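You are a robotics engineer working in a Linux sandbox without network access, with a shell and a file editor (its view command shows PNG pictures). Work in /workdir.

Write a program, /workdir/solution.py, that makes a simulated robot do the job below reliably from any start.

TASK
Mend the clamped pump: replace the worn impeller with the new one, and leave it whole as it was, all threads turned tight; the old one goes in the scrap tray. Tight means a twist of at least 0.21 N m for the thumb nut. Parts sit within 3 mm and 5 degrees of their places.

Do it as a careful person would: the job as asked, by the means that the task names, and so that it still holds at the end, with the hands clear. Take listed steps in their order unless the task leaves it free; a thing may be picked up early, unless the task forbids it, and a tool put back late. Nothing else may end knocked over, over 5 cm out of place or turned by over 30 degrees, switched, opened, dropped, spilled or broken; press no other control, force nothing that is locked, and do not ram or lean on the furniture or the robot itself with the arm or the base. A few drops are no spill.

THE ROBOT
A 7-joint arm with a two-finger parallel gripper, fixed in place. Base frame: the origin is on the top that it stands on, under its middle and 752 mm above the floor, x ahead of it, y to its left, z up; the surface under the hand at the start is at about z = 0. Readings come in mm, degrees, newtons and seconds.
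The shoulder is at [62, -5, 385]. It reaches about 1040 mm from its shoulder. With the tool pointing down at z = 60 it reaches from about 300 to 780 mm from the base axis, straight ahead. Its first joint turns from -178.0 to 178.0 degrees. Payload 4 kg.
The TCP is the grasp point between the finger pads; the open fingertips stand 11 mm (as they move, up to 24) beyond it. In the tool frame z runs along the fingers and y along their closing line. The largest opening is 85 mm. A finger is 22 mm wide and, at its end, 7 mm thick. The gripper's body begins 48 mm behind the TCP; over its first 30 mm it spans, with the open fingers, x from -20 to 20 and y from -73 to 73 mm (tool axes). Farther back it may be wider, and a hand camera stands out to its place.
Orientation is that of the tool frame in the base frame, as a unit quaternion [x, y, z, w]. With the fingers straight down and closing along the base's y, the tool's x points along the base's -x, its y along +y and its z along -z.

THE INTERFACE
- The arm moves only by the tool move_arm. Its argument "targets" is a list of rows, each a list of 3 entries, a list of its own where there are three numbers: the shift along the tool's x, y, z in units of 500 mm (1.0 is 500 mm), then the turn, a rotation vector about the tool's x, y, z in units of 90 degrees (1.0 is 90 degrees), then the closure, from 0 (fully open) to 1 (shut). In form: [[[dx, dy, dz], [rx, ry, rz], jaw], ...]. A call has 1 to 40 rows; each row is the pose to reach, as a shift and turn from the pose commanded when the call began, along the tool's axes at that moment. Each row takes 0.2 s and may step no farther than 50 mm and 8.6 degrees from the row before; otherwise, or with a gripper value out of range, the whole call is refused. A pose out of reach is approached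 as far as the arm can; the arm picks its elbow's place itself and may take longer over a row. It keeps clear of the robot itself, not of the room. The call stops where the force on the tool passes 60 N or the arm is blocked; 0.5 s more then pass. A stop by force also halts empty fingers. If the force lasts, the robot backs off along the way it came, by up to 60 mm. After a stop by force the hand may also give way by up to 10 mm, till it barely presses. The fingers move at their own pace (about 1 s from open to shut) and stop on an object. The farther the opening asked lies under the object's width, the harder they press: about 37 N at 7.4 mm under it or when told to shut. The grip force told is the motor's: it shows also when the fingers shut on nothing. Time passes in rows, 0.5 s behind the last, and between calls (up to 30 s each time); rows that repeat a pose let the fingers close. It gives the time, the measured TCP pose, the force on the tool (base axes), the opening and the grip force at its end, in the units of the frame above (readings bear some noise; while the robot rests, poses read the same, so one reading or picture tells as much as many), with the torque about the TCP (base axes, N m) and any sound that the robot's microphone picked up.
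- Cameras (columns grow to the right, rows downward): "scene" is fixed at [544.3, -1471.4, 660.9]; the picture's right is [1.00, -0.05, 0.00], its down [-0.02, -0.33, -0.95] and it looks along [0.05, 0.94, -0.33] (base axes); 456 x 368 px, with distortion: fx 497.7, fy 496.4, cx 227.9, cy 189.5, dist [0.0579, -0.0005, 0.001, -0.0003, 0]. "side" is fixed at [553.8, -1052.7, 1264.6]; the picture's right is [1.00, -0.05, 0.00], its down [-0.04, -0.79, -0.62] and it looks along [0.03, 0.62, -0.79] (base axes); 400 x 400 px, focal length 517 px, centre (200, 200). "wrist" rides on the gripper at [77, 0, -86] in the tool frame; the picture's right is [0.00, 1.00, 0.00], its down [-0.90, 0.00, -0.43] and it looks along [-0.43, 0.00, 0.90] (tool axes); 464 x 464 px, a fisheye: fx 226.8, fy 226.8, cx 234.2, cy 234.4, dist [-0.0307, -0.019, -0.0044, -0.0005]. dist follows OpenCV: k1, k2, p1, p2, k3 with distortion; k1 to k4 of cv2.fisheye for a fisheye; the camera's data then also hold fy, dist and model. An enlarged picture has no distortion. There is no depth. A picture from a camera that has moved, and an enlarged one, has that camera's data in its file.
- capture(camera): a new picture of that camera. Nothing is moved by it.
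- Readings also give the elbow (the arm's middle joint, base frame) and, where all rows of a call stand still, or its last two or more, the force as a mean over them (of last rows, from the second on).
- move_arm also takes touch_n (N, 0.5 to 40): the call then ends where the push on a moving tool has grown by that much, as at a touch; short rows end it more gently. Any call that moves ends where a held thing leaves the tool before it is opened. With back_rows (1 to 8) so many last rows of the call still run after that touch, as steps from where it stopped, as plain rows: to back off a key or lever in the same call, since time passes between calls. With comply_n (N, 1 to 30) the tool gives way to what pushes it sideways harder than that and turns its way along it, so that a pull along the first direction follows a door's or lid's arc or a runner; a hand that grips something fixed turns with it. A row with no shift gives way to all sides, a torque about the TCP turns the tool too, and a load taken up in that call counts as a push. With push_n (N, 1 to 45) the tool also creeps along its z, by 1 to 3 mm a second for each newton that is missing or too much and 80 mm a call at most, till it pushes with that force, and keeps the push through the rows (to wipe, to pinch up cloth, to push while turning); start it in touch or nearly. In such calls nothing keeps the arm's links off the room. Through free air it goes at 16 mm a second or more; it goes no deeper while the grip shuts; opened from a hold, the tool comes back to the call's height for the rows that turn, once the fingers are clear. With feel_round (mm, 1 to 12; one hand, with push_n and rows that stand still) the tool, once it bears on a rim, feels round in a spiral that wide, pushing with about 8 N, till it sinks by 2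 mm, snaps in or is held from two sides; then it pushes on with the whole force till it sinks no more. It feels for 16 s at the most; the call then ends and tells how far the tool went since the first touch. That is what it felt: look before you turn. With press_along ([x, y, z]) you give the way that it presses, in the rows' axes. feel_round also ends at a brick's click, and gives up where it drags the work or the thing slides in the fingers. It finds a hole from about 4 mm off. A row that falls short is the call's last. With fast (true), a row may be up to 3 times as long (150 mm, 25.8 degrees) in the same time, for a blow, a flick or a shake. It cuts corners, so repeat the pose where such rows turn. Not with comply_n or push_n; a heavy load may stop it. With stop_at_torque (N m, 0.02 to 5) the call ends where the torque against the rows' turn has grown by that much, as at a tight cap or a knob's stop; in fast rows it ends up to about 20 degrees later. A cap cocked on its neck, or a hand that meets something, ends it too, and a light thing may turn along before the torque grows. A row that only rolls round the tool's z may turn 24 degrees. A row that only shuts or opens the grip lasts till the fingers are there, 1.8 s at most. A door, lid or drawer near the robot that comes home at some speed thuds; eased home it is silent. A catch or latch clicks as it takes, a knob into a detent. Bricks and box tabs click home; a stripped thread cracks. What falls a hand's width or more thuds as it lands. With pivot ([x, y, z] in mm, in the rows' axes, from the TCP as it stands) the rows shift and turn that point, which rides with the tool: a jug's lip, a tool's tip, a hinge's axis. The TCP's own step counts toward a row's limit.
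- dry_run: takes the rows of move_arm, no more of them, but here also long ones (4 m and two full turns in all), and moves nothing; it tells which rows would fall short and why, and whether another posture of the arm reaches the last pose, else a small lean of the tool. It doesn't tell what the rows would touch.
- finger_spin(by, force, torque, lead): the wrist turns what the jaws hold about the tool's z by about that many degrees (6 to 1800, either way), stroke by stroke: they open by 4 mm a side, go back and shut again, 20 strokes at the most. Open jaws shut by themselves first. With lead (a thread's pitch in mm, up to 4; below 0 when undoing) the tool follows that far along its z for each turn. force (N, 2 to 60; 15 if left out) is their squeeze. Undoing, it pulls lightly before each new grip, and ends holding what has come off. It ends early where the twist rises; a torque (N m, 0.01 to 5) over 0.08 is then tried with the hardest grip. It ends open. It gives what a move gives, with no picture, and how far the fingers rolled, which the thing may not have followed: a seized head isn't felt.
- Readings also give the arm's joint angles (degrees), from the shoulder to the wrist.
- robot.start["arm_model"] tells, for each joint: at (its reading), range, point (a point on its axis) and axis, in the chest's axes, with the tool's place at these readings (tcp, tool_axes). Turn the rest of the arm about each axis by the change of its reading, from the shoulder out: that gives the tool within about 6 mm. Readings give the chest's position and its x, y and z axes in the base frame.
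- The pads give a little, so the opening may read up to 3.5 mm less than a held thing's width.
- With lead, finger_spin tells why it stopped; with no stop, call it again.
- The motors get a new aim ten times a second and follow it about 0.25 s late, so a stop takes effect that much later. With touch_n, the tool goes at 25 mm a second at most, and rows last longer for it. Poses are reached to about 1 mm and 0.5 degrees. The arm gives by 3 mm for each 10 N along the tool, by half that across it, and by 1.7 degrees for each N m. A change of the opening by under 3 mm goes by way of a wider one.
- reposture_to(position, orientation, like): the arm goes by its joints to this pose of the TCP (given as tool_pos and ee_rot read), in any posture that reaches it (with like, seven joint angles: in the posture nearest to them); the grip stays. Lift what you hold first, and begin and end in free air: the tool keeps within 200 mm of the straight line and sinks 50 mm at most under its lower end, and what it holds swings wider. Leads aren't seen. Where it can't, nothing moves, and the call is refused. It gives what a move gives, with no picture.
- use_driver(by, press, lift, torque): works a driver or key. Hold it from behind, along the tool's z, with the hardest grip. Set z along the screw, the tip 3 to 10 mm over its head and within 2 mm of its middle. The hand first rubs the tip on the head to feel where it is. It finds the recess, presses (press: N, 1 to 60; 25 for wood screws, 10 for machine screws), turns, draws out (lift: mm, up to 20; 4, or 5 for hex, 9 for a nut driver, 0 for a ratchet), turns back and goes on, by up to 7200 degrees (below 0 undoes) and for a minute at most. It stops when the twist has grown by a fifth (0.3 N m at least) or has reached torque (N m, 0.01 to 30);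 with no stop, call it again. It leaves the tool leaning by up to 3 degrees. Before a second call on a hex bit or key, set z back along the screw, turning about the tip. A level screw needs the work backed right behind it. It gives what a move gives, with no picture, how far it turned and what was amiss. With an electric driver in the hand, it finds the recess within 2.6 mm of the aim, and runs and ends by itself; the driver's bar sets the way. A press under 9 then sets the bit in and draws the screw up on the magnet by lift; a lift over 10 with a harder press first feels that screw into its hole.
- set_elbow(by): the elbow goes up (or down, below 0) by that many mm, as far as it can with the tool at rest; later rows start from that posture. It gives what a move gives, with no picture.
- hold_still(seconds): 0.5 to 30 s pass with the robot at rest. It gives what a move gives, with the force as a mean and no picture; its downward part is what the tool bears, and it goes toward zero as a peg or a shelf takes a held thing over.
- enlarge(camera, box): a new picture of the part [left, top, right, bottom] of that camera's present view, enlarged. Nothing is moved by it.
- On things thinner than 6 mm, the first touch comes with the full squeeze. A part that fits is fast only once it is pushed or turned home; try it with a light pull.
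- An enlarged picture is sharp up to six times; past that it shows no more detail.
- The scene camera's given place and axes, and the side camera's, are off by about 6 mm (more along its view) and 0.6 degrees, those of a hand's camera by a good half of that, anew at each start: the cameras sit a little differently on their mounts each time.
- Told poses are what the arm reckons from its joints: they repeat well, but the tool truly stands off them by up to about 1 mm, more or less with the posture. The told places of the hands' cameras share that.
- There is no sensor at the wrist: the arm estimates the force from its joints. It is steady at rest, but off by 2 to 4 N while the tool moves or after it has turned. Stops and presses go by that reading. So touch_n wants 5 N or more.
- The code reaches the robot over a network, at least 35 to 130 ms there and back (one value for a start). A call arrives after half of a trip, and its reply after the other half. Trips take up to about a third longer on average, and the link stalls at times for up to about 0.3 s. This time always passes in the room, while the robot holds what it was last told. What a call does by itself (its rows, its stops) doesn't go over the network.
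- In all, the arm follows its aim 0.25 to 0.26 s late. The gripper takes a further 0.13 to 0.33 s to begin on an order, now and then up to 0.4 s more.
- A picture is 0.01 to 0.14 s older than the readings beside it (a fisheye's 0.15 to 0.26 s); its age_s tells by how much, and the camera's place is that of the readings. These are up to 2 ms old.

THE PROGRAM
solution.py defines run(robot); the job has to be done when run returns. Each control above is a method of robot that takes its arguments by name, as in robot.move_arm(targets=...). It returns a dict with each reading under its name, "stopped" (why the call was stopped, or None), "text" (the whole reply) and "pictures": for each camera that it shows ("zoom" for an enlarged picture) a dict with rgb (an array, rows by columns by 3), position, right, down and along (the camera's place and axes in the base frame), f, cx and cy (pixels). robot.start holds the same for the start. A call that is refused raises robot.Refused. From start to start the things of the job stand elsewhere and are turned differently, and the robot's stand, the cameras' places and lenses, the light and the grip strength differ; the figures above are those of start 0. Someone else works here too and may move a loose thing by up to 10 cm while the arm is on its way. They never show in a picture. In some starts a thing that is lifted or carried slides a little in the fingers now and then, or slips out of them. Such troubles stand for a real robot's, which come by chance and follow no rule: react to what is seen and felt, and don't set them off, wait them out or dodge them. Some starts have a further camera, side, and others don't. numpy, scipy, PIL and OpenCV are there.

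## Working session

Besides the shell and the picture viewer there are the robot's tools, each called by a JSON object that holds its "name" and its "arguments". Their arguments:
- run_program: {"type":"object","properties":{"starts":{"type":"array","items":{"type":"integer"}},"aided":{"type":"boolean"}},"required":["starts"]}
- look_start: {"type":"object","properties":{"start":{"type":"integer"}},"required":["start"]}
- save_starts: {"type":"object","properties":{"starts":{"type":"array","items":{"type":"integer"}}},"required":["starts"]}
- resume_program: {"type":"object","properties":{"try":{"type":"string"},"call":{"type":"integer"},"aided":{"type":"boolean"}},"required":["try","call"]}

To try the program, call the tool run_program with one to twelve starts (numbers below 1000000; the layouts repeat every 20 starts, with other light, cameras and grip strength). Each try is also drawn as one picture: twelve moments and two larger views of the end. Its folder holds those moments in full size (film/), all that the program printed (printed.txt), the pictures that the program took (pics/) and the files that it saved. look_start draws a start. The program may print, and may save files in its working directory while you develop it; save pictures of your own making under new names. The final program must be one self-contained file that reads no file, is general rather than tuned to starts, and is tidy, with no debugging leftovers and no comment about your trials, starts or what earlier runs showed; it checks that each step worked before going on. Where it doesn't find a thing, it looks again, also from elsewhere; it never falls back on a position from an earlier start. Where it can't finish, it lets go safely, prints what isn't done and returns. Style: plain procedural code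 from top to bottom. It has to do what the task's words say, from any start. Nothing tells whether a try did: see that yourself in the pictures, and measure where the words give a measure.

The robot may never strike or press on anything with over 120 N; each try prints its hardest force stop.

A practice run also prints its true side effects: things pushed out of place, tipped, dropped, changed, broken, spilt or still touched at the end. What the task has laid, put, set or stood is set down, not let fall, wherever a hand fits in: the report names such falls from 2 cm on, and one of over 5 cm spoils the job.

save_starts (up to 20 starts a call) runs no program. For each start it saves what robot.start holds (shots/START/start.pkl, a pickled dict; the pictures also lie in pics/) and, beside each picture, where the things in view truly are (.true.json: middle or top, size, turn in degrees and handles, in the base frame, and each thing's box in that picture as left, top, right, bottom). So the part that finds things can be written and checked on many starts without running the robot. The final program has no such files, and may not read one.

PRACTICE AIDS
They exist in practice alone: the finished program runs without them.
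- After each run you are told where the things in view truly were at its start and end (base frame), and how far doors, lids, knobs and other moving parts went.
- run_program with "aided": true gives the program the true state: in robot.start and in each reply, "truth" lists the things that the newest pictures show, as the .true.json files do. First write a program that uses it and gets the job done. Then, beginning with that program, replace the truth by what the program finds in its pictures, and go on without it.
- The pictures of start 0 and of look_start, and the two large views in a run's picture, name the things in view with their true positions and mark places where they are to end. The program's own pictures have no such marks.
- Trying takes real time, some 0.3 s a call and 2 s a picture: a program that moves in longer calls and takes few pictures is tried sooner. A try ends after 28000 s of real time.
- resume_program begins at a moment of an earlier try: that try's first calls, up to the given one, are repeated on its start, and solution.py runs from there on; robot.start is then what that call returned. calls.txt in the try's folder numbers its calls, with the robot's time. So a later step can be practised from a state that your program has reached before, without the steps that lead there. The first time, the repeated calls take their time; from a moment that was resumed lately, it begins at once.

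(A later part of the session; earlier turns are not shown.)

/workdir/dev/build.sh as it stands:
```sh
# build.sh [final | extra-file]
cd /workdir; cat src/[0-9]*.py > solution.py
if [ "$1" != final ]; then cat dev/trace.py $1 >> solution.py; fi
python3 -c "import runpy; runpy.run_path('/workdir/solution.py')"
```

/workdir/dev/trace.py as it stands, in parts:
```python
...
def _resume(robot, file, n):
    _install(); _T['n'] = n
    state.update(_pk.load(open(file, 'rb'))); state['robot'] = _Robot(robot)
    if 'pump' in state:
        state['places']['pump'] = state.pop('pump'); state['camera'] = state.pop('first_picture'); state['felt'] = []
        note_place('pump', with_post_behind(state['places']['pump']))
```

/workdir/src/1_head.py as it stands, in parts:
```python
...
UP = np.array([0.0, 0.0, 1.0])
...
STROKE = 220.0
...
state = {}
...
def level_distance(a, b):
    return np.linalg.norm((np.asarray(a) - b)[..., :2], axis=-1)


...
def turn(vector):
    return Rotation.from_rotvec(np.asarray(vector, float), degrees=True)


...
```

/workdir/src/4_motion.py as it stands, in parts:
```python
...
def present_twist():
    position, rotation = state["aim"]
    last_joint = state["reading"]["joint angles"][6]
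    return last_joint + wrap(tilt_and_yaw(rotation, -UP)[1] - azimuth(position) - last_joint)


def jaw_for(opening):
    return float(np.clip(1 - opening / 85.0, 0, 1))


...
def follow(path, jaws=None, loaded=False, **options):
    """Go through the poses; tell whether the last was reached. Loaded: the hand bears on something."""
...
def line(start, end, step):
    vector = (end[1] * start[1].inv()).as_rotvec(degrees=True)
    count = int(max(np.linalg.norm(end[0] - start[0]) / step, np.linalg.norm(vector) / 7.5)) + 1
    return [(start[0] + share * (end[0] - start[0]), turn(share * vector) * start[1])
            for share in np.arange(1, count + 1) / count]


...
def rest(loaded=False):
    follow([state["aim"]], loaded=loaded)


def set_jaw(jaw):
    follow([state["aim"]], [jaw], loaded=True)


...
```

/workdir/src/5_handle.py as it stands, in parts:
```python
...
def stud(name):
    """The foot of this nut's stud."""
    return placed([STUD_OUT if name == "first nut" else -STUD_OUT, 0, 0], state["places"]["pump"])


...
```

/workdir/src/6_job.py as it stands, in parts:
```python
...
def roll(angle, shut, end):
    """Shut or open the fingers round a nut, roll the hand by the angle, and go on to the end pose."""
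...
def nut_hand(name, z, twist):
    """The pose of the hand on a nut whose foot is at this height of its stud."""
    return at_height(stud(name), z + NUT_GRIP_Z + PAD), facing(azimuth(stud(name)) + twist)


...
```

```bash
cd /workdir && for s in 0 2 4 6 13 14 16 17 18 19; do echo "== $s"; grep " finger0" runs/025_start$s/log.txt | sed 's/.*Tz/Tz/; s/ q\[.*ez[0-9]*//' | cut -c1-170; done
```

```text
== 0
Tz-0.04 g41.6/0 fingers rolled: 213.0 | strokes: 4 | stopped: the twist at the wrist rose to the torque asked for
Tz-0.07 g42.1/0 fingers rolled: 60.0 | strokes: 3
Tz-0.12 g42.3/0 fingers rolled: 27.0 | strokes: 2 | stopped: the twist at the wrist rose to the torque asked for
Tz-0.04 g41.6/0 fingers rolled: 2.0 | strokes: 2 | stopped: the twist at the wrist rose to the torque asked for
Tz0.01 g41.6/0 fingers rolled: 208.0 | strokes: 4 | stopped: the twist at the wrist rose to the torque asked for
Tz0.05 g41.6/0 fingers rolled: 1.0 | strokes: 2 | stopped: the twist at the wrist rose to the torque asked for
== 2
Tz-0.1 g41.2/0 fingers rolled: 164.0 | strokes: 3 | stopped: the twist at the wrist rose to the torque asked for
Tz-0.11 g41.2/0 fingers rolled: 60.0 | strokes: 3
Tz-0.07 g41.2/0 fingers rolled: 21.0 | strokes: 2 | stopped: the twist at the wrist rose to the torque asked for
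Tz-0.04 g41.2/0 fingers rolled: 60.0 | strokes: 2
Tz-0.13 g41.2/0 fingers rolled: 1.0 | strokes: 2 | stopped: the twist at the wrist rose to the torque asked for
Tz-0.09 g41.2/0 fingers rolled: 184.0 | strokes: 3 | stopped: the twist at the wrist rose to the torque asked for
Tz-0.23 g41.6/0 fingers rolled: 60.0 | strokes: 3
Tz-0.06 g41.2/0 fingers rolled: 1.0 | strokes: 2 | stopped: the twist at the wrist rose to the torque asked for
== 4
Tz0.09 g41.5/0 fingers rolled: 164.0 | strokes: 5 | stopped: the twist at the wrist rose to the torque asked for
Tz0.07 g41.5/0 fingers rolled: 1.0 | strokes: 2 | stopped: the twist at the wrist rose to the torque asked for
Tz-0.07 g41.5/0 fingers rolled: 208.0 | strokes: 4 | stopped: the twist at the wrist rose to the torque asked for
Tz-0.03 g41.2/0 fingers rolled: 60.0 | strokes: 2
Tz-0.05 g41.2/0 fingers rolled: 197.0 | strokes: 5 | stopped: the twist at the wrist rose to the torque asked for
Tz-0.01 g41.5/0 fingers rolled: 1.0 | strokes: 2 | stopped: the twist at the wrist rose to the torque asked for
== 6
Tz-0.03 g0.0/30 fingers rolled: 280.0 | strokes: 5 | stopped: the grip shut on nothing
Tz0.1 g41.5/0 fingers rolled: 22.0 | strokes: 2 | stopped: the twist at the wrist rose to the torque asked for
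Tz-0.02 g41.5/0 fingers rolled: 1.0 | strokes: 2 | stopped: the twist at the wrist rose to the torque asked for
Tz-0.2 g42.5/0 fingers rolled: 540.0 | strokes: 6
Tz-0.21 g41.5/0 fingers rolled: 381.0 | strokes: 7 | stopped: the twist at the wrist rose to the torque asked for
Tz-0.16 g41.5/0 fingers rolled: 60.0 | strokes: 3
Tz-0.18 g41.5/0 fingers rolled: 257.0 | strokes: 7 | stopped: the twist at the wrist rose to the torque asked for
Tz-0.26 g41.5/0 fingers rolled: 1.0 | strokes: 2 | stopped: the twist at the wrist rose to the torque asked for
== 13
Tz0.14 g41.7/0 fingers rolled: 172.0 | strokes: 3 | stopped: the twist at the wrist rose to the torque asked for
Tz0.21 g41.7/0 fingers rolled: 1.0 | strokes: 2 | stopped: the twist at the wrist rose to the torque asked for
Tz0.18 g41.7/0 fingers rolled: 202.0 | strokes: 5 | stopped: the twist at the wrist rose to the torque asked for
Tz0.0 g41.7/0 fingers rolled: 60.0 | strokes: 3
Tz0.12 g41.7/0 fingers rolled: 11.0 | strokes: 2 | stopped: the twist at the wrist rose to the torque asked for
== 14
Tz-0.04 g41.4/0 fingers rolled: 172.0 | strokes: 3 | stopped: the twist at the wrist rose to the torque asked for
Tz-0.23 g41.1/0 fingers rolled: 2.0 | strokes: 2 | stopped: the twist at the wrist rose to the torque asked for
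Tz0.0 g41.4/0 fingers rolled: 212.0 | strokes: 4 | stopped: the twist at the wrist rose to the torque asked for
Tz-0.02 g41.1/0 fingers rolled: 60.0 | strokes: 2
Tz-0.14 g41.4/0 fingers rolled: 1.0 | strokes: 2 | stopped: the twist at the wrist rose to the torque asked for
== 16
Tz-0.31 g41.8/0 fingers rolled: 173.0 | strokes: 3 | stopped: the twist at the wrist rose to the torque asked for
Tz-0.05 g41.8/0 fingers rolled: 60.0 | strokes: 3
Tz0.16 g41.8/0 fingers rolled: 16.0 | strokes: 2 | stopped: the twist at the wrist rose to the torque asked for
Tz0.06 g41.8/0 fingers rolled: 8.0 | strokes: 2 | stopped: the twist at the wrist rose to the torque asked for
Tz0.2 g42.1/0 fingers rolled: 219.0 | strokes: 4 | stopped: the twist at the wrist rose to the torque asked for
Tz0.33 g41.8/0 fingers rolled: 60.0 | strokes: 1
Tz0.2 g41.8/0 fingers rolled: 200.0 | strokes: 4 | stopped: the twist at the wrist rose to the torque asked for
Tz0.14 g41.8/0 fingers rolled: 2.0 | strokes: 2 | stopped: the twist at the wrist rose to the torque asked for
== 17
Tz-0.03 g41.6/0 fingers rolled: 169.0 | strokes: 3 | stopped: the twist at the wrist rose to the torque asked for
Tz0.05 g41.6/0 fingers rolled: 60.0 | strokes: 1
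Tz0.12 g41.2/0 fingers rolled: 270.0 | strokes: 7 | stopped: the twist at the wrist rose to the torque asked for
Tz-0.07 g41.6/0 fingers rolled: 2.0 | strokes: 2 | stopped: the twist at the wrist rose to the torque asked for
Tz-0.1 g41.2/0 fingers rolled: 425.0 | strokes: 7 | stopped: the twist at the wrist rose to the torque asked for
Tz-0.11 g41.6/0 fingers rolled: 16.0 | strokes: 2 | stopped: the twist at the wrist rose to the torque asked for
Tz-0.11 g41.6/0 fingers rolled: 60.0 | strokes: 1
Tz-0.06 g41.6/0 fingers rolled: 35.0 | strokes: 2 | stopped: the twist at the wrist rose to the torque asked for
Tz-0.18 g41.6/0 fingers rolled: 22.0 | strokes: 2 | stopped: the twist at the wrist rose to the torque asked for
Tz-0.18 g41.6/0 fingers rolled: 1.0 | strokes: 2 | stopped: the twist at the wrist rose to the torque asked for
== 18
Tz0.2 g41.9/0 fingers rolled: 540.0 | strokes: 7
Tz0.08 g41.6/0 fingers rolled: 2.0 | strokes: 2 | stopped: the twist at the wrist rose to the torque asked for
Tz-0.03 g41.6/0 fingers rolled: 160.0 | strokes: 3 | stopped: the twist at the wrist rose to the torque asked for
Tz-0.03 g41.6/0 fingers rolled: 60.0 | strokes: 1
Tz0.02 g41.6/0 fingers rolled: 1.0 | strokes: 2 | stopped: the twist at the wrist rose to the torque asked for
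== 19
Tz0.03 g41.5/0 fingers rolled: 172.0 | strokes: 3 | stopped: the twist at the wrist rose to the torque asked for
Tz-0.04 g41.5/0 fingers rolled: 60.0 | strokes: 3
Tz-0.13 g41.5/0 fingers rolled: 271.0 | strokes: 5 | stopped: the twist at the wrist rose to the torque asked for
Tz-0.01 g41.5/0 fingers rolled: 0.0 | strokes: 2 | stopped: the twist at the wrist rose to the torque asked for
Tz0.19 g41.5/0 fingers rolled: 178.0 | strokes: 3 | stopped: the twist at the wrist rose to the torque asked for
Tz-0.03 g41.5/0 fingers rolled: 2.0 | strokes: 2 | stopped: the twist at the wrist rose to the torque asked for
```

```bash
cd /workdir && grep -B7 "^! scrap\|^! put_on" runs/025_start2/log.txt | cut -c1-220; grep -B7 "^! screw_on" runs/025_start16/log.txt | cut -c1-220; grep -B7 -m1 "^! put_on" runs/025_start11/log.txt | cut -c1-220
```

```text
   #154 move_a1 t=340.2 ([492.1 116.9 210.8] <d 14.7 t0.0,0.0>) F[-1.2 0.1 0.1] Tz-0.16 g20.0/42 q[-9, 38, -36, 102, 28, 50, -26] ez720 
= take_hold (worn impeller ([491.9 117.1 172.0] <u -15.1 t0.0,0.0>) 19.60) -> True
> draw_off (225.00) #154 t=340.2 real=381
   #155 move_a11 t=343.0 ([492.5 117.2 264.0] <d 14.7 t0.0,0.0>) F[-1.2 1.2 -0.8] Tz0.05 g20.0/42 q[-11, 33, -39, 98, 24, 58, -22] ez739 
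= placing_hand ([714.8 308.6 4.0]) -> ([712.3 307.0 45.1] <d 10.2 t2.1,-4.5>)
   #156 move_a18 t=347.8 ([708.2 303.5 100.8] <d 10.3 t2.2,-4.2>) F[0.9 0.1 0.5] Tz-0.02 g0.0/33 q[17, 74, -30, 40, 31, 67, -26] ez505 stopped in row 18: the held thing left the tool; the commanded pose is now the measur
   #157 move_a3 t=349.0 ([708.4 303.1 101.2] <d 10.3 t2.2,-4.2>) F[0.9 0.2 0.3] Tz-0.04 g0.0/33 q[16, 74, -30, 40, 31, 67, -26] ez506 
! scrap Slipped the worn impeller slipped out of the fingers
--
   #169 move_a1 t=365.3 ([638.6 227.2 39.1] <d 27.5 t0.1,-0.2>) F[-0.4 0.9 -0.2] Tz-0.04 g20.0/42 q[8, 70, -30, 64, 36, 54, -15] ez530 
= take_hold (worn impeller ([638.4 227.3 0.0] <u -17.5 t0.0,0.0>) 19.60) -> True
> draw_off (15.00) #169 t=365.3 real=407
   #170 move_a4 t=366.7 ([639.1 227.8 54.3] <d 27.5 t0.1,-0.2>) F[0.3 -0.1 -0.5] Tz-0.05 g20.0/42 q[8, 69, -31, 64, 36, 55, -15] ez539 
= placing_hand ([714.8 308.6 4.0]) -> ([712.4 307.1 45.3] <d 10.2 t2.1,-4.5>)
   #171 move_a7 t=368.9 ([691.8 284.6 103.5] <d 15.2 t1.7,-3.2>) F[1.1 0.0 -0.1] Tz0.07 g0.0/33 q[14, 71, -30, 47, 31, 65, -23] ez526 stopped in row 7: the held thing left the tool; the commanded pose is now the measured
   #172 move_a3 t=370.1 ([691.8 282.5 103.4] <d 15.1 t1.6,-3.3>) F[1.7 -0.2 -0.6] Tz0.04 g0.0/34 q[14, 71, -30, 47, 32, 65, -23] ez526 
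! scrap Slipped the worn impeller slipped out of the fingers
--
= take_hold (new impeller ([380.1 -18.8 0.0] <u -20.3 t0.0,0.0>) 19.60) -> True
> draw_off (15.00) #221 t=446.8 real=491
   #222 move_a3 t=448.0 ([380.1 -18.3 54.4] <d -5.7 t0.0,0.1>) F[-0.3 0.5 -1.3] Tz0.0 g20.0/42 q[-6, 46, -3, 130, 32, 4, -34] ez677 
> slide_on (([491.9 117.1 172.0] <u -15.1 t0.0,0.0>) 192.00 15) #222 t=448.0 real=492
   #223 move_a16 t=452.0 ([480.5 97.3 281.8] <d -1.4 t-0.2,0.0>) F[-0.7 1.3 0.2] Tz0.0 g0.0/34 q[-10, 28, -33, 99, 18, 58, -31] ez757 heard: thud | stopped in row 16: the held thing left the tool; the commanded pose is n
   #224 move_a3 t=453.2 ([480.2 96.8 282.1] <d -1.4 t-0.1,0.0>) F[-1.0 1.4 0.3] Tz0.03 g0.0/34 q[-10, 28, -33, 99, 18, 58, -31] ez757 
! slide_on Slipped the new impeller slipped out of the fingers
! put_on Slipped the new impeller slipped out of the fingers
--
   #238 move_a4 t=474.1 ([432.9 27.6 55.7] <d -114.8 t18.1,-8.2>) F[0.5 -0.7 -2.3] Tz0.05 g20.0/42 q[-30, 53, -25, 127, -30, -1, -70] ez639 
> park () #238 t=474.1 real=516
= free_spot (new impeller 300) -> [600.0 410.0 0.0]
= placing_hand ([600.0 410.0 0.0]) -> ([596.3 414.4 40.5] <d 127.2 t-15.8,-12.2>)
   #239 move_a40 t=483.2 ([578.6 272.4 105.7] <d 54.8 t-5.5,-11.0>) F[1.7 -2.2 -2.0] Tz0.09 g20.0/42 q[19, 56, -26, 83, 46, 46, -12] ez620 
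   #240 move_a12 t=486.2 ([595.9 413.9 95.4] <d 127.1 t-15.8,-12.1>) F[0.0 -0.3 -1.1] Tz-0.09 g0.0/24 q[37, 76, -35, 42, 54, 78, 61] ez492 
! park Slipped the new impeller slipped out of the fingers
! put_on Slipped the new impeller slipped out of the fingers
   #249 move_a4 t=598.3 ([600.0 119.5 42.9] <d 14.9 t-0.0,0.1>) F[0.5 -1.6 -1.4] Tz0.05 g27.7/35 q[5, 60, -13, 83, 18, 39, -11] ez595 
> start_thread (second nut) #249 t=598.3 real=635
> slide_on (([524.8 264.9 210.0] <u 0.0 t0.0,0.0>) 215.00 10) #249 t=598.3 real=635
   #250 move_a23 t=601.9 ([568.2 192.8 187.3] <d 74.2 t0.1,-0.2>) F[0.5 -2.1 -0.5] Tz-0.09 g0.0/28 q[4, 48, -31, 82, 27, 56, 33] ez667 stopped in row 15: the held thing left the tool; the commanded pose is now the measur
   #251 move_a3 t=603.2 ([568.2 192.3 186.6] <d 74.1 t0.1,-0.2>) F[0.4 -1.7 -0.4] Tz-0.01 g0.0/28 q[4, 48, -31, 82, 27, 56, 33] ez667 
! slide_on Slipped the second nut slipped out of the fingers
! start_thread Slipped the second nut slipped out of the fingers
! screw_on Slipped the second nut slipped out of the fingers
= take_hold (new impeller ([-0.8 -420.7 0.0] <u 22.1 t0.0,0.0>) 19.60) -> True
> draw_off (15.00) #164 t=372.6 real=426
   #165 move_a4 t=374.0 ([-0.9 -420.3 53.4] <d 142.1 t-0.1,-0.1>) F[-0.4 0.2 -0.7] Tz-0.06 g19.5/36 q[-93, 49, 8, 111, -18, 20, -103] ez658 
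> slide_on (([116.4 -491.7 172.0] <u 15.0 t0.0,0.0>) 192.00 15) #165 t=374.0 real=428
   #166 move_a25 t=378.1 ([42.6 -452.8 280.1] <d -172.3 t-0.2,0.2>) F[-1.3 0.2 -0.8] Tz-0.02 g0.0/29 q[-88, 26, 6, 97, -3, 57, -77] ez761 heard: thud | stopped in row 17: the held thing left the tool; the commanded pose 
   #167 move_a3 t=379.3 ([42.4 -452.9 280.0] <d -172.4 t-0.2,0.2>) F[-1.3 0.4 -1.0] Tz-0.02 g0.0/29 q[-88, 26, 6, 97, -3, 57, -78] ez761 
! slide_on Slipped the new impeller slipped out of the fingers
! put_on Slipped the new impeller slipped out of the fingers
```

```bash
cd /workdir && n=$(grep -n "^> tighten (second" runs/025_start17/log.txt | head -1 | cut -d: -f1); tail -n +$((n-26)) runs/025_start17/log.txt | cut -c1-210 | head -50; n=$(grep -n "^> tighten (first" runs/025_start6/log.txt | head -1 | cut -d: -f1); tail -n +$((n-2)) runs/025_start6/log.txt | cut -c1-210 | head -10
```

```text
   #269 move_a2 t=655.0 ([623.6 265.2 245.2] <d 135.0 t0.4,-0.3>) F[0.6 -0.9 -2.0] Tz0.1 g27.6/38 q[28, 50, 6, 59, -5, 71, 113] ez655 
   #270 move_a1 t=655.8 ([623.7 264.9 246.9] <d 135.0 t0.2,-0.8>) F[0.9 -1.1 -3.2] Tz0.1 g27.6/38 q[28, 50, 6, 59, -5, 70, 113] ez657 
   #271 move_a5 t=657.7 ([623.9 265.0 237.0] <d 135.0 t0.2,-0.8>) F[0.1 0.1 2.7] Tz0.05 g27.6/38 q[28, 50, 6, 60, -5, 69, 113] ez654 stopped in row 5: touch
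= lower (([623.7 264.8 237.0] <d 135.1 t0.3,-0.6>) 10) -> 0.01
   #272 move_a29 t=664.1 ([624.3 264.6 236.2] <d -85.1 t0.9,0.4>) F[-0.4 1.5 2.7] Tz-0.07 g27.6/38 q[45, 57, 51, 60, -42, 80, -87] ez608 
   #273 move_a1 t=664.8 ([624.3 264.7 236.2] <d -85.1 t0.7,0.4>) F[2.1 2.6 -4.3] Tz-0.06 g27.6/38 q[45, 57, 51, 60, -42, 80, -87] ez608 
   #274 move_a1 t=665.6 ([624.3 264.7 236.2] <d -85.1 t0.7,0.4>) F[1.8 1.9 1.3] Tz-0.05 g27.6/38 q[45, 57, 51, 60, -42, 80, -87] ez608 
   #275 move_a1 t=667.1 ([624.2 264.6 236.1] <d -85.4 t0.6,0.5>) F[-1.2 -2.1 0.4] Tz-0.12 g38.8/0 q[45, 57, 51, 60, -42, 80, -87] ez608 
   #276 move_a1 t=667.9 ([623.6 263.9 236.2] <d -84.7 t0.1,0.2>) F[0.3 -1.0 0.0] Tz-0.15 g38.8/0 q[45, 57, 51, 60, -42, 80, -87] ez608 
= start_thread  -> 209.39
   #277 move_a12 t=672.0 ([624.1 263.8 236.6] <d 135.3 t0.2,-0.1>) F[-0.8 0.2 1.8] Tz-0.22 g38.8/0 q[6, 59, -50, 58, 42, 79, 88] ez603 
   #278 move_a12 t=676.8 ([624.1 265.3 236.1] <d -85.2 t0.6,-0.1>) F[-2.0 2.0 1.2] Tz-0.16 g27.6/38 q[47, 59, 58, 60, -48, 82, -84] ez595 
   #279 move_a12 t=681.4 ([624.2 263.9 235.7] <d 135.1 t0.0,0.1>) F[-0.2 -1.3 0.9] Tz-0.16 g38.8/0 q[7, 59, -48, 57, 40, 78, 88] ez606 
   #280 move_a12 t=686.1 ([624.0 265.5 235.0] <d -85.2 t0.6,-0.1>) F[-3.8 0.9 1.2] Tz-0.14 g27.6/38 q[47, 59, 56, 60, -47, 81, -85] ez598 
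   #281 move_a12 t=690.6 ([624.7 264.0 235.2] <d 135.2 t0.3,0.0>) F[0.0 0.5 2.4] Tz-0.14 g38.4/0 q[6, 60, -52, 57, 44, 79, 87] ez599 
   #282 move_a12 t=695.4 ([623.9 265.7 234.4] <d -85.1 t0.4,-0.1>) F[-2.3 0.3 1.3] Tz-0.21 g27.6/37 q[47, 59, 56, 60, -47, 81, -85] ez598 
   #283 move_a12 t=699.9 ([624.7 263.6 234.0] <d 135.2 t0.1,-0.1>) F[-0.4 0.4 2.0] Tz-0.19 g38.8/0 q[6, 60, -51, 58, 44, 79, 87] ez599 
   #284 move_a12 t=704.7 ([624.0 266.0 234.5] <d -85.1 t0.2,-0.1>) F[-2.6 0.5 0.6] Tz-0.18 g27.6/38 q[47, 59, 56, 60, -46, 81, -85] ez597 
   #285 move_a12 t=709.4 ([624.2 264.2 233.7] <d 134.9 t-0.1,0.0>) F[-0.2 -0.8 2.3] Tz-0.13 g38.8/0 q[6, 60, -51, 57, 43, 79, 87] ez599 
   #286 move_a12 t=714.1 ([624.0 265.3 233.3] <d -85.4 t0.3,0.0>) F[-3.3 0.5 1.2] Tz-0.09 g27.6/38 q[47, 59, 56, 60, -47, 81, -85] ez596 
   #287 move_a12 t=718.6 ([624.4 264.1 234.0] <d 135.3 t0.1,-0.0>) F[-0.5 -0.1 0.8] Tz-0.22 g38.4/0 q[6, 60, -51, 58, 44, 79, 87] ez599 
   #288 move_a12 t=723.4 ([624.2 265.4 232.9] <d -85.1 t0.3,0.0>) F[-1.9 0.2 0.8] Tz-0.12 g27.6/38 q[47, 59, 56, 60, -47, 81, -85] ez596 
   #289 move_a12 t=727.8 ([624.0 264.2 232.9] <d 135.1 t0.0,0.0>) F[-0.3 0.1 3.0] Tz-0.15 g38.8/0 q[6, 60, -51, 58, 43, 79, 87] ez599 
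   #290 move_a12 t=732.6 ([624.0 265.3 232.1] <d -85.1 t0.1,-0.1>) F[-2.3 1.0 0.1] Tz-0.1 g27.6/38 q[45, 57, 50, 60, -41, 78, -87] ez608 
   #291 move_a12 t=737.3 ([624.9 263.6 232.3] <d 135.0 t-0.1,0.0>) F[-0.6 0.6 2.0] Tz-0.19 g38.8/0 q[5, 62, -55, 57, 47, 80, 86] ez590 
   #292 move_a12 t=741.8 ([624.1 266.1 231.6] <d -85.1 t0.2,0.1>) F[-3.1 2.7 -1.6] Tz-0.14 g27.6/38 q[46, 58, 54, 60, -44, 80, -86] ez601 
> tighten (second nut) #292 t=741.8 real=773
   #293 move_a7 t=744.6 ([624.1 265.0 231.8] <d 25.2 t0.2,-0.2>) F[-1.0 -1.2 0.8] Tz-0.27 g38.4/0 q[13, 54, -30, 58, 25, 73, -14] ez632 
   #294 finger0 t=802.0 ([623.9 265.3 228.8] <d 123.9 t-0.1,-0.1>) F[0.0 -0.5 0.5] Tz-0.1 g41.2/0 q[11, 56, -36, 58, 30, 74, 82] ez623 fingers rolled: 425.0 | strokes: 7 | stopped: the twist at the wrist rose t
   #295 move_a7 t=804.2 ([624.9 264.0 231.0] <d 25.0 t0.3,0.1>) F[-1.6 -1.3 0.7] Tz-0.2 g39.2/0 q[40, 54, 35, 60, -29, 74, 17] ez630 
   #296 finger0 t=817.9 ([625.2 265.1 231.3] <d 1.6 t0.1,0.3>) F[-0.7 -1.4 -0.4] Tz-0.11 g41.6/0 q[41, 55, 38, 59, -32, 76, -6] ez624 fingers rolled: 16.0 | strokes: 2 | stopped: the twist at the wrist rose to 
   #297 move_a4 t=819.2 ([624.5 264.1 231.3] <d 25.2 t0.0,-0.1>) F[-0.4 -1.1 0.1] Tz-0.2 g38.4/0 q[39, 53, 33, 60, -27, 73, 16] ez633 
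   #298 finger0 t=828.3 ([624.2 265.3 230.7] <d -35.0 t0.1,-0.1>) F[-0.9 -1.2 0.0] Tz-0.11 g41.6/0 q[36, 52, 26, 60, -21, 72, -48] ez640 fingers rolled: 60.0 | strokes: 1
   #299 move_a5 t=830.0 ([624.6 263.7 231.3] <d 25.3 t0.1,0.0>) F[-1.7 -1.1 -1.0] Tz-0.2 g38.8/0 q[16, 53, -22, 58, 18, 72, -10] ez639 
   #300 finger0 t=844.9 ([624.8 264.6 230.9] <d -18.1 t0.2,0.1>) F[-2.5 -1.4 -1.3] Tz-0.06 g41.6/0 q[20, 52, -11, 58, 9, 70, -48] ez645 fingers rolled: 35.0 | strokes: 2 | stopped: the twist at the wrist rose t
   #301 move_a4 t=846.3 ([624.7 264.2 231.1] <d 25.2 t0.0,0.0>) F[-1.4 -0.3 -1.2] Tz-0.22 g38.8/0 q[9, 58, -42, 58, 36, 76, -19] ez614 
   #302 finger0 t=860.3 ([624.3 264.7 231.3] <d 0.3 t0.1,0.0>) F[-1.3 0.8 1.1] Tz-0.18 g41.6/0 q[11, 56, -35, 58, 30, 74, -41] ez624 fingers rolled: 22.0 | strokes: 2 | stopped: the twist at the wrist rose to t
   #303 move_a4 t=861.6 ([625.2 264.4 230.9] <d 25.1 t0.1,0.0>) F[-1.6 -2.0 -0.7] Tz-0.14 g38.4/0 q[10, 57, -40, 58, 33, 75, -18] ez618 
   #304 finger0 t=874.0 ([624.3 264.6 231.0] <d 21.1 t0.1,0.0>) F[-2.6 -1.9 -1.1] Tz-0.18 g41.6/0 q[10, 56, -38, 58, 32, 75, -22] ez620 fingers rolled: 1.0 | strokes: 2 | stopped: the twist at the wrist rose to
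> confirm_seat (second nut ([624.4 264.1 204.0] <u 0.0 t0.0,0.0>)) #304 t=874.0 real=894
   #305 move_a4 t=875.4 ([623.6 265.4 266.2] <d 21.1 t0.1,0.0>) F[-0.4 -1.5 -0.9] Tz-0.13 g41.6/0 q[10, 54, -38, 55, 31, 79, -20] ez632 
   #306 move_a1 t=876.1 ([623.8 265.0 266.1] <d 21.1 t0.1,0.0>) F[-0.6 -1.6 -0.6] Tz-0.17 g41.6/0 q[10, 55, -38, 55, 31, 79, -20] ez632 
  . refine pic307 nut (([624.3 264.3 203.8] <u -3.2 t-0.1,-0.0>) 0.82)
  . refine pic307 ? (([620.4 263.0 201.2] <u -3.2 t-0.2,3.9>) 0.39)
= fit_upright (pic307 nut [624.4 264.1 204.0] 6) -> ([624.5 264.4 204.0] <u -3.2 t0.0,0.0>)
The pump is whole with its new impeller, and the worn one is in the scrap tray.
> withdraw () #307 t=876.1 real=897
   #308 move_a1 t=877.0 ([623.7 265.0 266.0] <d 21.1 t0.1,0.0>) F[-1.0 -1.5 -0.6] Tz-0.15 g41.6/0 q[10, 55, -38, 55, 31, 79, -20] ez632 
   #309 move_a5 t=878.6 ([623.7 264.7 346.3] <d 21.1 t0.1,0.0>) F[-2.5 -1.3 -2.0] Tz-0.13 g41.6/0 q[13, 52, -38, 44, 29, 90, -17] ez650 
   #233 move_a12 t=505.1 ([445.8 -142.4 231.9] <d 89.5 t-0.0,-0.2>) F[-0.8 -0.2 -0.4] Tz0.09 g38.8/0 q[-65, 59, -85, 107, 62, 77, 53] ez606 
   #234 move_a12 t=509.4 ([445.9 -142.8 231.3] <d -130.4 t-0.2,-0.1>) F[-2.8 -2.3 -0.6] Tz-0.09 g27.5/37 q[26, 47, 77, 110, -50, 67, -60] ez669 
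> tighten (first nut) #234 t=509.4 real=552
   #235 move_a7 t=512.0 ([446.0 -142.4 231.9] <d -20.1 t0.0,0.2>) F[-0.4 -1.3 1.3] Tz0.11 g38.5/0 q[-26, 27, -8, 108, 5, 46, -4] ez761 
   #236 finger0 t=566.1 ([465.7 -127.4 227.1] <d 32.3 t0.7,-0.8>) F[-1.4 -0.8 -0.1] Tz-0.03 g0.0/30 q[18, 37, 55, 108, -38, 56, 87] ez718 fingers rolled: 280.0 | strokes: 5 | stopped: the grip shut on nothing
   #237 move_a7 t=568.8 ([472.0 -138.8 230.7] <d -19.7 t0.3,-3.9>) F[33.8 -5.5 -5.2] Tz0.45 g38.0/0 q[24, 43, 70, 109, -50, 61, 48] ez688 
   #238 finger0 t=583.0 ([446.3 -143.1 230.8] <d -52.0 t-0.2,-0.3>) F[-1.5 -0.9 -0.8] Tz0.1 g41.5/0 q[26, 47, 76, 110, -50, 66, 18] ez670 fingers rolled: 22.0 | strokes: 2 | stopped: the twist at the wrist rose
   #239 move_a4 t=584.4 ([445.7 -142.8 231.5] <d -20.3 t0.1,0.1>) F[-1.3 -0.7 -0.7] Tz-0.13 g38.5/0 q[17, 35, 55, 110, -36, 55, 35] ez727 
   #240 finger0 t=597.3 ([446.1 -142.8 231.3] <d -30.3 t0.0,0.0>) F[-1.3 -0.6 -0.6] Tz-0.02 g41.5/0 q[18, 36, 57, 110, -37, 55, 26] ez723 fingers rolled: 1.0 | strokes: 2 | stopped: the twist at the wrist rose 
> confirm_seat (first nut ([445.9 -142.4 204.0] <u 0.0 t0.0,0.0>)) #240 t=597.3 real=638
```

```bash
cd /workdir && cat > dev/res.py <<'E'
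def run(robot):
    _resume(robot, '/workdir/runs/025_start17/state_292.pkl', 292)
    import io, contextlib
    name='second nut'
    def yaw():
        t=robot.capture(camera='wrist')['truth']
        return [x['yaw'] for x in t if 'nut' in x['name'] and level_distance(x['centre'],stud(name))<10]
    out=[]
    def log(tag, pic=True):
        R=state['reading']; out.append(f"{tag} tw={present_twist():.1f} Tz={R['wrist_torque'][2]} F={R['ft_force']} p={R['tool_pos']} g={R['finger_gap']} {yaw() if pic else ''} {R['stopped']}")
    with contextlib.redirect_stdout(io.StringIO()):
        roll(STROKE, False, nut_hand(name, 204.3, 110)); log('open')
        set_jaw(1.0); log('shut')
        for tw in range(90,-111,-20):
            follow(line(state['aim'],nut_hand(name,204.1,tw),5),loaded=True); log('turn')
        rest(True); log('rest')
        set_jaw(jaw_for(39)); log('open')
        for k in range(3):
            roll(-present_twist()+30, False, nut_hand(name, 204, 30)); log('open',0)
            set_jaw(1.0); log('shut',0)
            for tw in (29,28,26,22,14,0,-30):
                follow(line(state['aim'],nut_hand(name,204,tw),5),loaded=True); log('turn',tw==-30)
            rest(True); log('rest',0)
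            set_jaw(jaw_for(39)); log('open',0)
    open('out.txt','w').write('\n'.join(out))
E
bash dev/build.sh dev/res.py
```

```text
(no output)
```

{"name": "resume_program", "arguments": {"try": "025_start17", "call": 292, "aided": true}}

```text
start 17: the program ran to its end; ended at 802 s after 66 calls; force stops 0; side effects: none; picture: runs/028_start17/film.png
truly, at the start (base frame, mm): new impeller middle [675.0, 159.0, 12.0], turned 95.0 degrees; strainer cover middle [570.0, 265.0, 196.0], turned 0.0 degrees; thumb nut middle [516.0, 265.0, 212.0], turned 0.0 degrees; thumb nut middle [624.0, 265.0, 212.0], turned 0.0 degrees; scrap tray top [250.0, 300.0, 4.0], turned 0.0 degrees
truly, at the end (base frame, mm): new impeller middle [570.0, 265.0, 184.0], turned 120.0 degrees; strainer cover middle [570.0, 265.0, 196.0], turned 0.0 degrees; thumb nut middle [516.0, 265.0, 212.0], turned -19.0 degrees; thumb nut middle [624.0, 265.0, 212.0], turned 4.0 degrees; worn impeller middle [263.0, 301.0, 16.0], turned 26.0 degrees; scrap tray top [250.0, 300.0, 4.0], turned 0.0 degrees; leaflet middle [861.0, 492.0, 133.0], turned 11.0 degrees; scrap tray middle [250.0, 300.0, 18.0], turned 0.0 degrees
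```

```bash
cd /workdir; cat runs/028*/out.txt
```

```text
open tw=109.9 Tz=-0.2 F=[-1.0, -0.3, 1.3] p=[624.5, 264.7, 230.9] g=38.4 [-146.0] None
shut tw=109.9 Tz=-0.19 F=[-1.4, 0.2, 2.0] p=[624.4, 264.6, 231.0] g=27.6 [-146.0] None
turn tw=90.0 Tz=-0.26 F=[-0.5, -0.7, 1.9] p=[624.3, 264.6, 231.0] g=27.6 [-166.0] None
turn tw=70.0 Tz=-0.11 F=[0.0, -0.3, 0.4] p=[624.1, 264.6, 230.9] g=27.6 [174.0] None
turn tw=50.0 Tz=-0.16 F=[-1.6, 0.0, 0.7] p=[624.0, 264.6, 230.9] g=27.6 [154.0] None
turn tw=30.0 Tz=-0.06 F=[-4.5, -2.0, -0.8] p=[623.9, 264.5, 230.8] g=27.6 [135.0] None
turn tw=10.0 Tz=-0.16 F=[-4.3, -0.7, 0.3] p=[623.9, 264.7, 230.7] g=27.6 [115.0] None
turn tw=-10.0 Tz=0.1 F=[-2.7, -0.4, -0.9] p=[623.8, 264.8, 230.7] g=27.6 [95.0] None
turn tw=-30.0 Tz=-0.12 F=[-1.5, 0.1, 0.5] p=[623.9, 264.9, 230.6] g=27.6 [75.0] None
turn tw=-50.0 Tz=-0.16 F=[-0.9, 0.2, 1.3] p=[623.9, 265.0, 230.6] g=27.6 [55.0] None
turn tw=-70.0 Tz=0.02 F=[-2.0, 2.0, -0.2] p=[624.0, 265.0, 230.5] g=27.6 [35.0] None
turn tw=-90.0 Tz=0.2 F=[-0.8, 1.4, 0.4] p=[624.1, 264.9, 230.5] g=27.6 [16.0] None
turn tw=-110.0 Tz=0.01 F=[-1.9, -0.2, -1.5] p=[624.4, 263.7, 229.7] g=28.0 [8.0] None
rest tw=-110.0 Tz=-0.02 F=[-2.6, -1.0, -0.7] p=[624.4, 263.7, 229.7] g=28.0 [8.0] None
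open tw=-110.0 Tz=-0.16 F=[-2.9, 0.2, 0.8] p=[624.0, 264.4, 230.6] g=39.6 [8.0] None
open tw=29.9 Tz=-0.11 F=[-1.8, -1.4, -1.0] p=[624.1, 264.2, 230.8] g=39.6  None
shut tw=29.9 Tz=-0.21 F=[-2.3, -1.0, -0.3] p=[623.8, 264.4, 230.9] g=28.0  None
turn tw=29.0 Tz=-0.04 F=[-3.9, -1.2, -1.5] p=[623.8, 264.4, 230.9] g=28.0  None
turn tw=28.0 Tz=0.05 F=[-4.2, -1.8, -0.2] p=[623.9, 264.5, 230.9] g=28.0  None
turn tw=26.0 Tz=0.07 F=[-4.0, -1.1, 0.6] p=[624.0, 264.6, 230.9] g=27.6  None
turn tw=22.0 Tz=0.25 F=[-4.3, -0.8, -0.4] p=[624.1, 264.7, 230.9] g=27.6  None
turn tw=14.0 Tz=0.1 F=[-3.4, -0.1, 0.3] p=[623.7, 264.4, 230.8] g=28.0  None
turn tw=-0.0 Tz=0.17 F=[-3.9, 1.1, 0.0] p=[624.2, 264.8, 230.7] g=27.6  None
turn tw=-30.0 Tz=0.19 F=[-3.3, 1.2, -1.5] p=[624.2, 264.8, 230.6] g=28.0 [7.0] None
rest tw=-30.0 Tz=0.1 F=[-3.3, 1.8, -1.0] p=[624.2, 264.8, 230.6] g=28.0  None
open tw=-30.0 Tz=0.11 F=[-1.9, -0.5, -0.2] p=[624.3, 264.7, 230.6] g=39.6  None
open tw=30.0 Tz=0.01 F=[-0.6, -0.3, -1.6] p=[624.4, 264.2, 230.7] g=39.6  None
shut tw=30.0 Tz=0.05 F=[-2.8, -1.0, 0.6] p=[624.0, 264.6, 231.0] g=28.0  None
turn tw=29.0 Tz=0.21 F=[-3.6, -0.1, 0.1] p=[624.0, 264.5, 231.0] g=28.0  None
turn tw=28.0 Tz=0.23 F=[-3.9, -0.1, -0.6] p=[624.0, 264.6, 231.0] g=28.0  None
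turn tw=26.0 Tz=0.17 F=[-3.0, 0.5, -0.7] p=[623.9, 264.5, 230.9] g=28.0  None
turn tw=22.0 Tz=0.27 F=[-2.9, -0.6, 0.1] p=[624.1, 264.8, 230.8] g=27.6  None
turn tw=14.0 Tz=0.25 F=[-2.1, -0.2, 1.1] p=[624.4, 265.0, 231.0] g=28.0  None
turn tw=0.0 Tz=0.12 F=[-3.2, 1.4, 0.1] p=[624.5, 264.8, 230.9] g=27.6  None
turn tw=-30.0 Tz=0.22 F=[-2.5, 1.2, 0.1] p=[624.4, 264.8, 230.7] g=28.0 [6.0] None
rest tw=-30.0 Tz=0.0 F=[-1.6, 1.3, 0.7] p=[624.4, 264.9, 230.8] g=28.0  None
open tw=-30.0 Tz=-0.05 F=[-0.8, -0.5, -0.8] p=[624.4, 264.8, 230.8] g=39.6  None
open tw=30.0 Tz=-0.07 F=[-0.2, -1.3, -0.8] p=[624.5, 264.2, 231.0] g=39.6  None
shut tw=30.0 Tz=-0.23 F=[-2.2, -0.5, 0.1] p=[624.0, 264.5, 230.9] g=28.0  None
turn tw=29.0 Tz=0.25 F=[-3.1, -0.7, 0.5] p=[624.0, 264.5, 230.9] g=28.0  None
turn tw=28.0 Tz=0.17 F=[-3.0, -1.4, 0.0] p=[624.0, 264.5, 230.9] g=28.0  None
turn tw=26.0 Tz=0.18 F=[-3.1, -0.5, 0.7] p=[624.0, 264.5, 230.8] g=28.0  None
turn tw=22.0 Tz=0.14 F=[-3.3, -0.6, -0.2] p=[623.8, 264.5, 230.8] g=27.6  None
turn tw=14.0 Tz=0.29 F=[-4.1, 1.0, -1.1] p=[623.8, 264.6, 230.7] g=28.0  None
turn tw=-0.0 Tz=0.11 F=[-1.5, 1.5, 0.1] p=[624.3, 265.0, 230.7] g=27.6  None
turn tw=-30.0 Tz=0.27 F=[-2.0, 0.9, -0.9] p=[625.1, 264.9, 230.5] g=28.0 [5.0] None
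rest tw=-30.0 Tz=0.31 F=[-1.9, 1.6, -1.2] p=[625.1, 264.9, 230.5] g=28.0  None
open tw=-30.0 Tz=-0.09 F=[-2.0, -2.9, -1.8] p=[624.1, 263.8, 230.8] g=39.2  None
```

```bash
cd /workdir && cat > dev/res.py <<'E'
def run(robot):
    _resume(robot, '/workdir/runs/025_start17/state_292.pkl', 292)
    import io, contextlib
    name='second nut'
    def yaw():
        t=robot.capture(camera='wrist')['truth']
        return [x['yaw'] for x in t if 'nut' in x['name'] and level_distance(x['centre'],stud(name))<10]
    out=[]
    def log(tag, pic=True):
        R=state['reading']; out.append(f"{tag} t={R['t']} tw={present_twist():.1f} Tz={R['wrist_torque'][2]} F={R['ft_force']} p={R['tool_pos']} g={R['finger_gap']} {yaw() if pic else ''} {(R['stopped'] or '')[:50]}")
    def stroke(a,b,step,**o):
        roll(a-present_twist(), False, nut_hand(name, 204.1, a)); set_jaw(1.0)
        s=state['aim']
        follow([(s[0], s[1]*turn(x*UP)) for x in np.arange(step,a-b+.1,step)],loaded=True,**o)
    with contextlib.redirect_stdout(io.StringIO()):
        for k in range(4):
            r=robot.hold_still(seconds=2); out.append(str(r['wrist_torque']))
        out.append(r['text']); out.append(str(list(r)))
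        for th in (0.1,0.15,0.15,0.2):
            stroke(15,-15,3,stop_at_torque=th); log(f'free {th}')
        stroke(110,-110,20); log('over')
        for step in (3,10):
          for th in (0.22,0.22,0.26,0.26,0.3,0.3,0.35,0.35,0.4):
            stroke(30,-30,step,stop_at_torque=th); log(f'tight {step} {th}', th==0.4)
        stroke(110,-110,22); log('over')
        stroke(110,-110,22); log('over')
        stroke(110,-110,6); log('over slow')
    open('out.txt','w').write('\n'.join(out))
E
bash dev/build.sh dev/res.py
```

```text
(no output)
```

{"name": "resume_program", "arguments": {"try": "025_start17", "call": 292, "aided": true}}

```text
start 17: the program ran to its end; ended at 893 s after 92 calls; force stops 0; side effects: rp nut is still touched; picture: runs/029_start17/film.png
truly, at the start (base frame, mm): new impeller middle [675.0, 159.0, 12.0], turned 95.0 degrees; strainer cover middle [570.0, 265.0, 196.0], turned 0.0 degrees; thumb nut middle [516.0, 265.0, 212.0], turned 0.0 degrees; thumb nut middle [624.0, 265.0, 212.0], turned 0.0 degrees; scrap tray top [250.0, 300.0, 4.0], turned 0.0 degrees
truly, at the end (base frame, mm): strainer cover middle [570.0, 265.0, 196.0], turned 0.0 degrees; thumb nut middle [516.0, 265.0, 212.0], turned -19.0 degrees; thumb nut middle [624.0, 265.0, 212.0], turned 3.0 degrees; worn impeller middle [263.0, 301.0, 16.0], turned 26.0 degrees; scrap tray top [250.0, 300.0, 4.0], turned 0.0 degrees; leaflet middle [861.0, 492.0, 133.0], turned 11.0 degrees; scrap tray middle [250.0, 300.0, 18.0], turned 0.0 degrees
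```

```bash
cd /workdir; cat runs/029*/out.txt
```

```text
[0.05, -0.51, -0.15]
[0.0, -0.5, -0.14]
[0.0, -0.5, -0.13]
[-0.12, -0.33, -0.12]
t: 752.0
tool_pos: [623.9, 265.9, 231.7]
ee_rot: [0.737, -0.676, -0.001, -0.001]
ft_force: [-2.9, 3.2, -0.8]
mean force: [-3.4, 2.96, -0.94]
wrist_torque: [-0.12, -0.33, -0.12]
finger_gap: 27.6
gripper_force: 38.0
joint angles: [46.2, 58.3, 53.5, 60.2, -44.2, 79.7, -86.1]
elbow: [315.0, 255.0, 600.7]
chest position: [0.1, 0.2, 384.7]
chest axes: [[1.0, 0.0, 0.0], [0.0, 1.0, 0.0], [0.0, 0.0, 1.0]]
['stopped', 'text', 't', 'tool_pos', 'ee_rot', 'ft_force', 'mean force', 'wrist_torque', 'finger_gap', 'gripper_force', 'joint angles', 'elbow', 'chest position', 'chest axes', 'truth', 'pictures']
free 0.1 t=758.8 tw=-15.0 Tz=-0.07 F=[1.2, 3.7, -0.2] p=[624.2, 265.0, 231.2] g=28.0 [-175.0] 
free 0.15 t=764.5 tw=-15.1 Tz=-0.06 F=[-2.5, -0.2, -0.2] p=[624.5, 264.9, 230.7] g=27.6 [155.0] 
free 0.15 t=770.6 tw=-15.0 Tz=0.0 F=[-4.5, -2.3, 0.3] p=[623.7, 264.7, 231.3] g=28.0 [125.0] 
free 0.2 t=776.6 tw=-14.9 Tz=0.11 F=[0.2, 1.0, -0.3] p=[624.4, 265.1, 231.2] g=28.0 [95.0] 
over t=785.2 tw=-109.9 Tz=0.17 F=[-0.1, -1.7, 3.5] p=[624.2, 264.5, 231.6] g=28.0 [7.0] 
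tight 3 0.22 t=791.8 tw=17.3 Tz=-0.25 F=[0.1, -1.0, 0.5] p=[624.2, 264.9, 231.4] g=27.6  stopped in row 5: the torque grew by the amount as
tight 3 0.22 t=796.3 tw=22.4 Tz=-0.38 F=[-1.8, 0.7, 1.8] p=[624.0, 264.8, 231.0] g=27.6  stopped in row 4: the torque grew by the amount as
tight 3 0.26 t=800.1 tw=29.0 Tz=-0.12 F=[-0.2, 1.4, -0.3] p=[624.2, 264.7, 231.4] g=28.0  stopped in row 2: the torque grew by the amount as
tight 3 0.26 t=804.9 tw=20.7 Tz=-0.1 F=[0.2, 2.0, 1.2] p=[623.5, 263.9, 231.0] g=27.6  stopped in row 5: the torque grew by the amount as
tight 3 0.3 t=808.8 tw=27.7 Tz=-0.09 F=[-1.5, 0.7, 0.8] p=[623.9, 264.7, 231.4] g=28.0  stopped in row 3: the torque grew by the amount as
tight 3 0.3 t=813.6 tw=18.8 Tz=-0.15 F=[-1.4, 0.0, -0.6] p=[623.8, 264.3, 230.5] g=27.6  stopped in row 5: the torque grew by the amount as
tight 3 0.35 t=818.1 tw=22.5 Tz=-0.12 F=[-2.3, 0.9, -0.2] p=[624.0, 264.5, 231.0] g=27.6  stopped in row 4: the torque grew by the amount as
tight 3 0.35 t=822.2 tw=24.4 Tz=-0.06 F=[-1.9, 1.6, 0.4] p=[624.1, 265.0, 231.3] g=27.6  stopped in row 3: the torque grew by the amount as
tight 3 0.4 t=826.7 tw=22.4 Tz=-0.12 F=[0.1, 2.8, 0.6] p=[624.1, 264.6, 231.5] g=27.6 [6.0] stopped in row 4: the torque grew by the amount as
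tight 10 0.22 t=830.5 tw=28.5 Tz=-0.16 F=[-0.2, 0.9, -0.8] p=[623.8, 264.0, 231.1] g=28.0  stopped in row 2: the torque grew by the amount as
tight 10 0.22 t=834.4 tw=22.7 Tz=-0.18 F=[0.5, 0.5, 1.0] p=[624.5, 265.2, 231.1] g=27.6  stopped in row 3: the torque grew by the amount as
tight 10 0.26 t=838.1 tw=19.4 Tz=-0.22 F=[-2.4, 0.0, 0.5] p=[624.3, 264.9, 231.0] g=27.6  stopped in row 3: the torque grew by the amount as
tight 10 0.26 t=842.0 tw=21.6 Tz=-0.16 F=[0.2, -0.6, -0.3] p=[624.5, 265.3, 231.0] g=27.6  stopped in row 3: the torque grew by the amount as
tight 10 0.3 t=846.2 tw=18.4 Tz=-0.28 F=[1.5, 2.6, -0.8] p=[623.8, 264.7, 231.3] g=27.6  stopped in row 3: the torque grew by the amount as
tight 10 0.3 t=850.3 tw=18.9 Tz=-0.04 F=[-0.6, 1.0, -0.1] p=[624.0, 264.5, 231.8] g=27.6  stopped in row 3: the torque grew by the amount as
tight 10 0.35 t=854.1 tw=23.7 Tz=-0.12 F=[0.7, 0.5, -0.1] p=[624.0, 264.4, 230.9] g=27.6  stopped in row 3: the torque grew by the amount as
tight 10 0.35 t=858.0 tw=23.9 Tz=0.0 F=[-1.8, 1.0, -2.3] p=[624.3, 264.8, 231.1] g=27.6  stopped in row 3: the torque grew by the amount as
tight 10 0.4 t=862.0 tw=16.4 Tz=-0.2 F=[-1.5, -1.1, -1.7] p=[624.3, 264.8, 231.2] g=28.0 [8.0] stopped in row 3: the torque grew by the amount as
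over t=870.0 tw=-109.7 Tz=0.25 F=[2.1, 1.0, -0.2] p=[624.2, 265.1, 229.5] g=28.0 [6.0] 
over t=879.6 tw=-109.9 Tz=0.21 F=[-1.3, -3.9, -1.1] p=[624.4, 263.1, 229.4] g=28.0 [5.0] 
over slow t=893.3 tw=-106.0 Tz=0.42 F=[1.3, -1.3, -0.7] p=[624.2, 264.3, 230.9] g=27.6 [3.0] 
```

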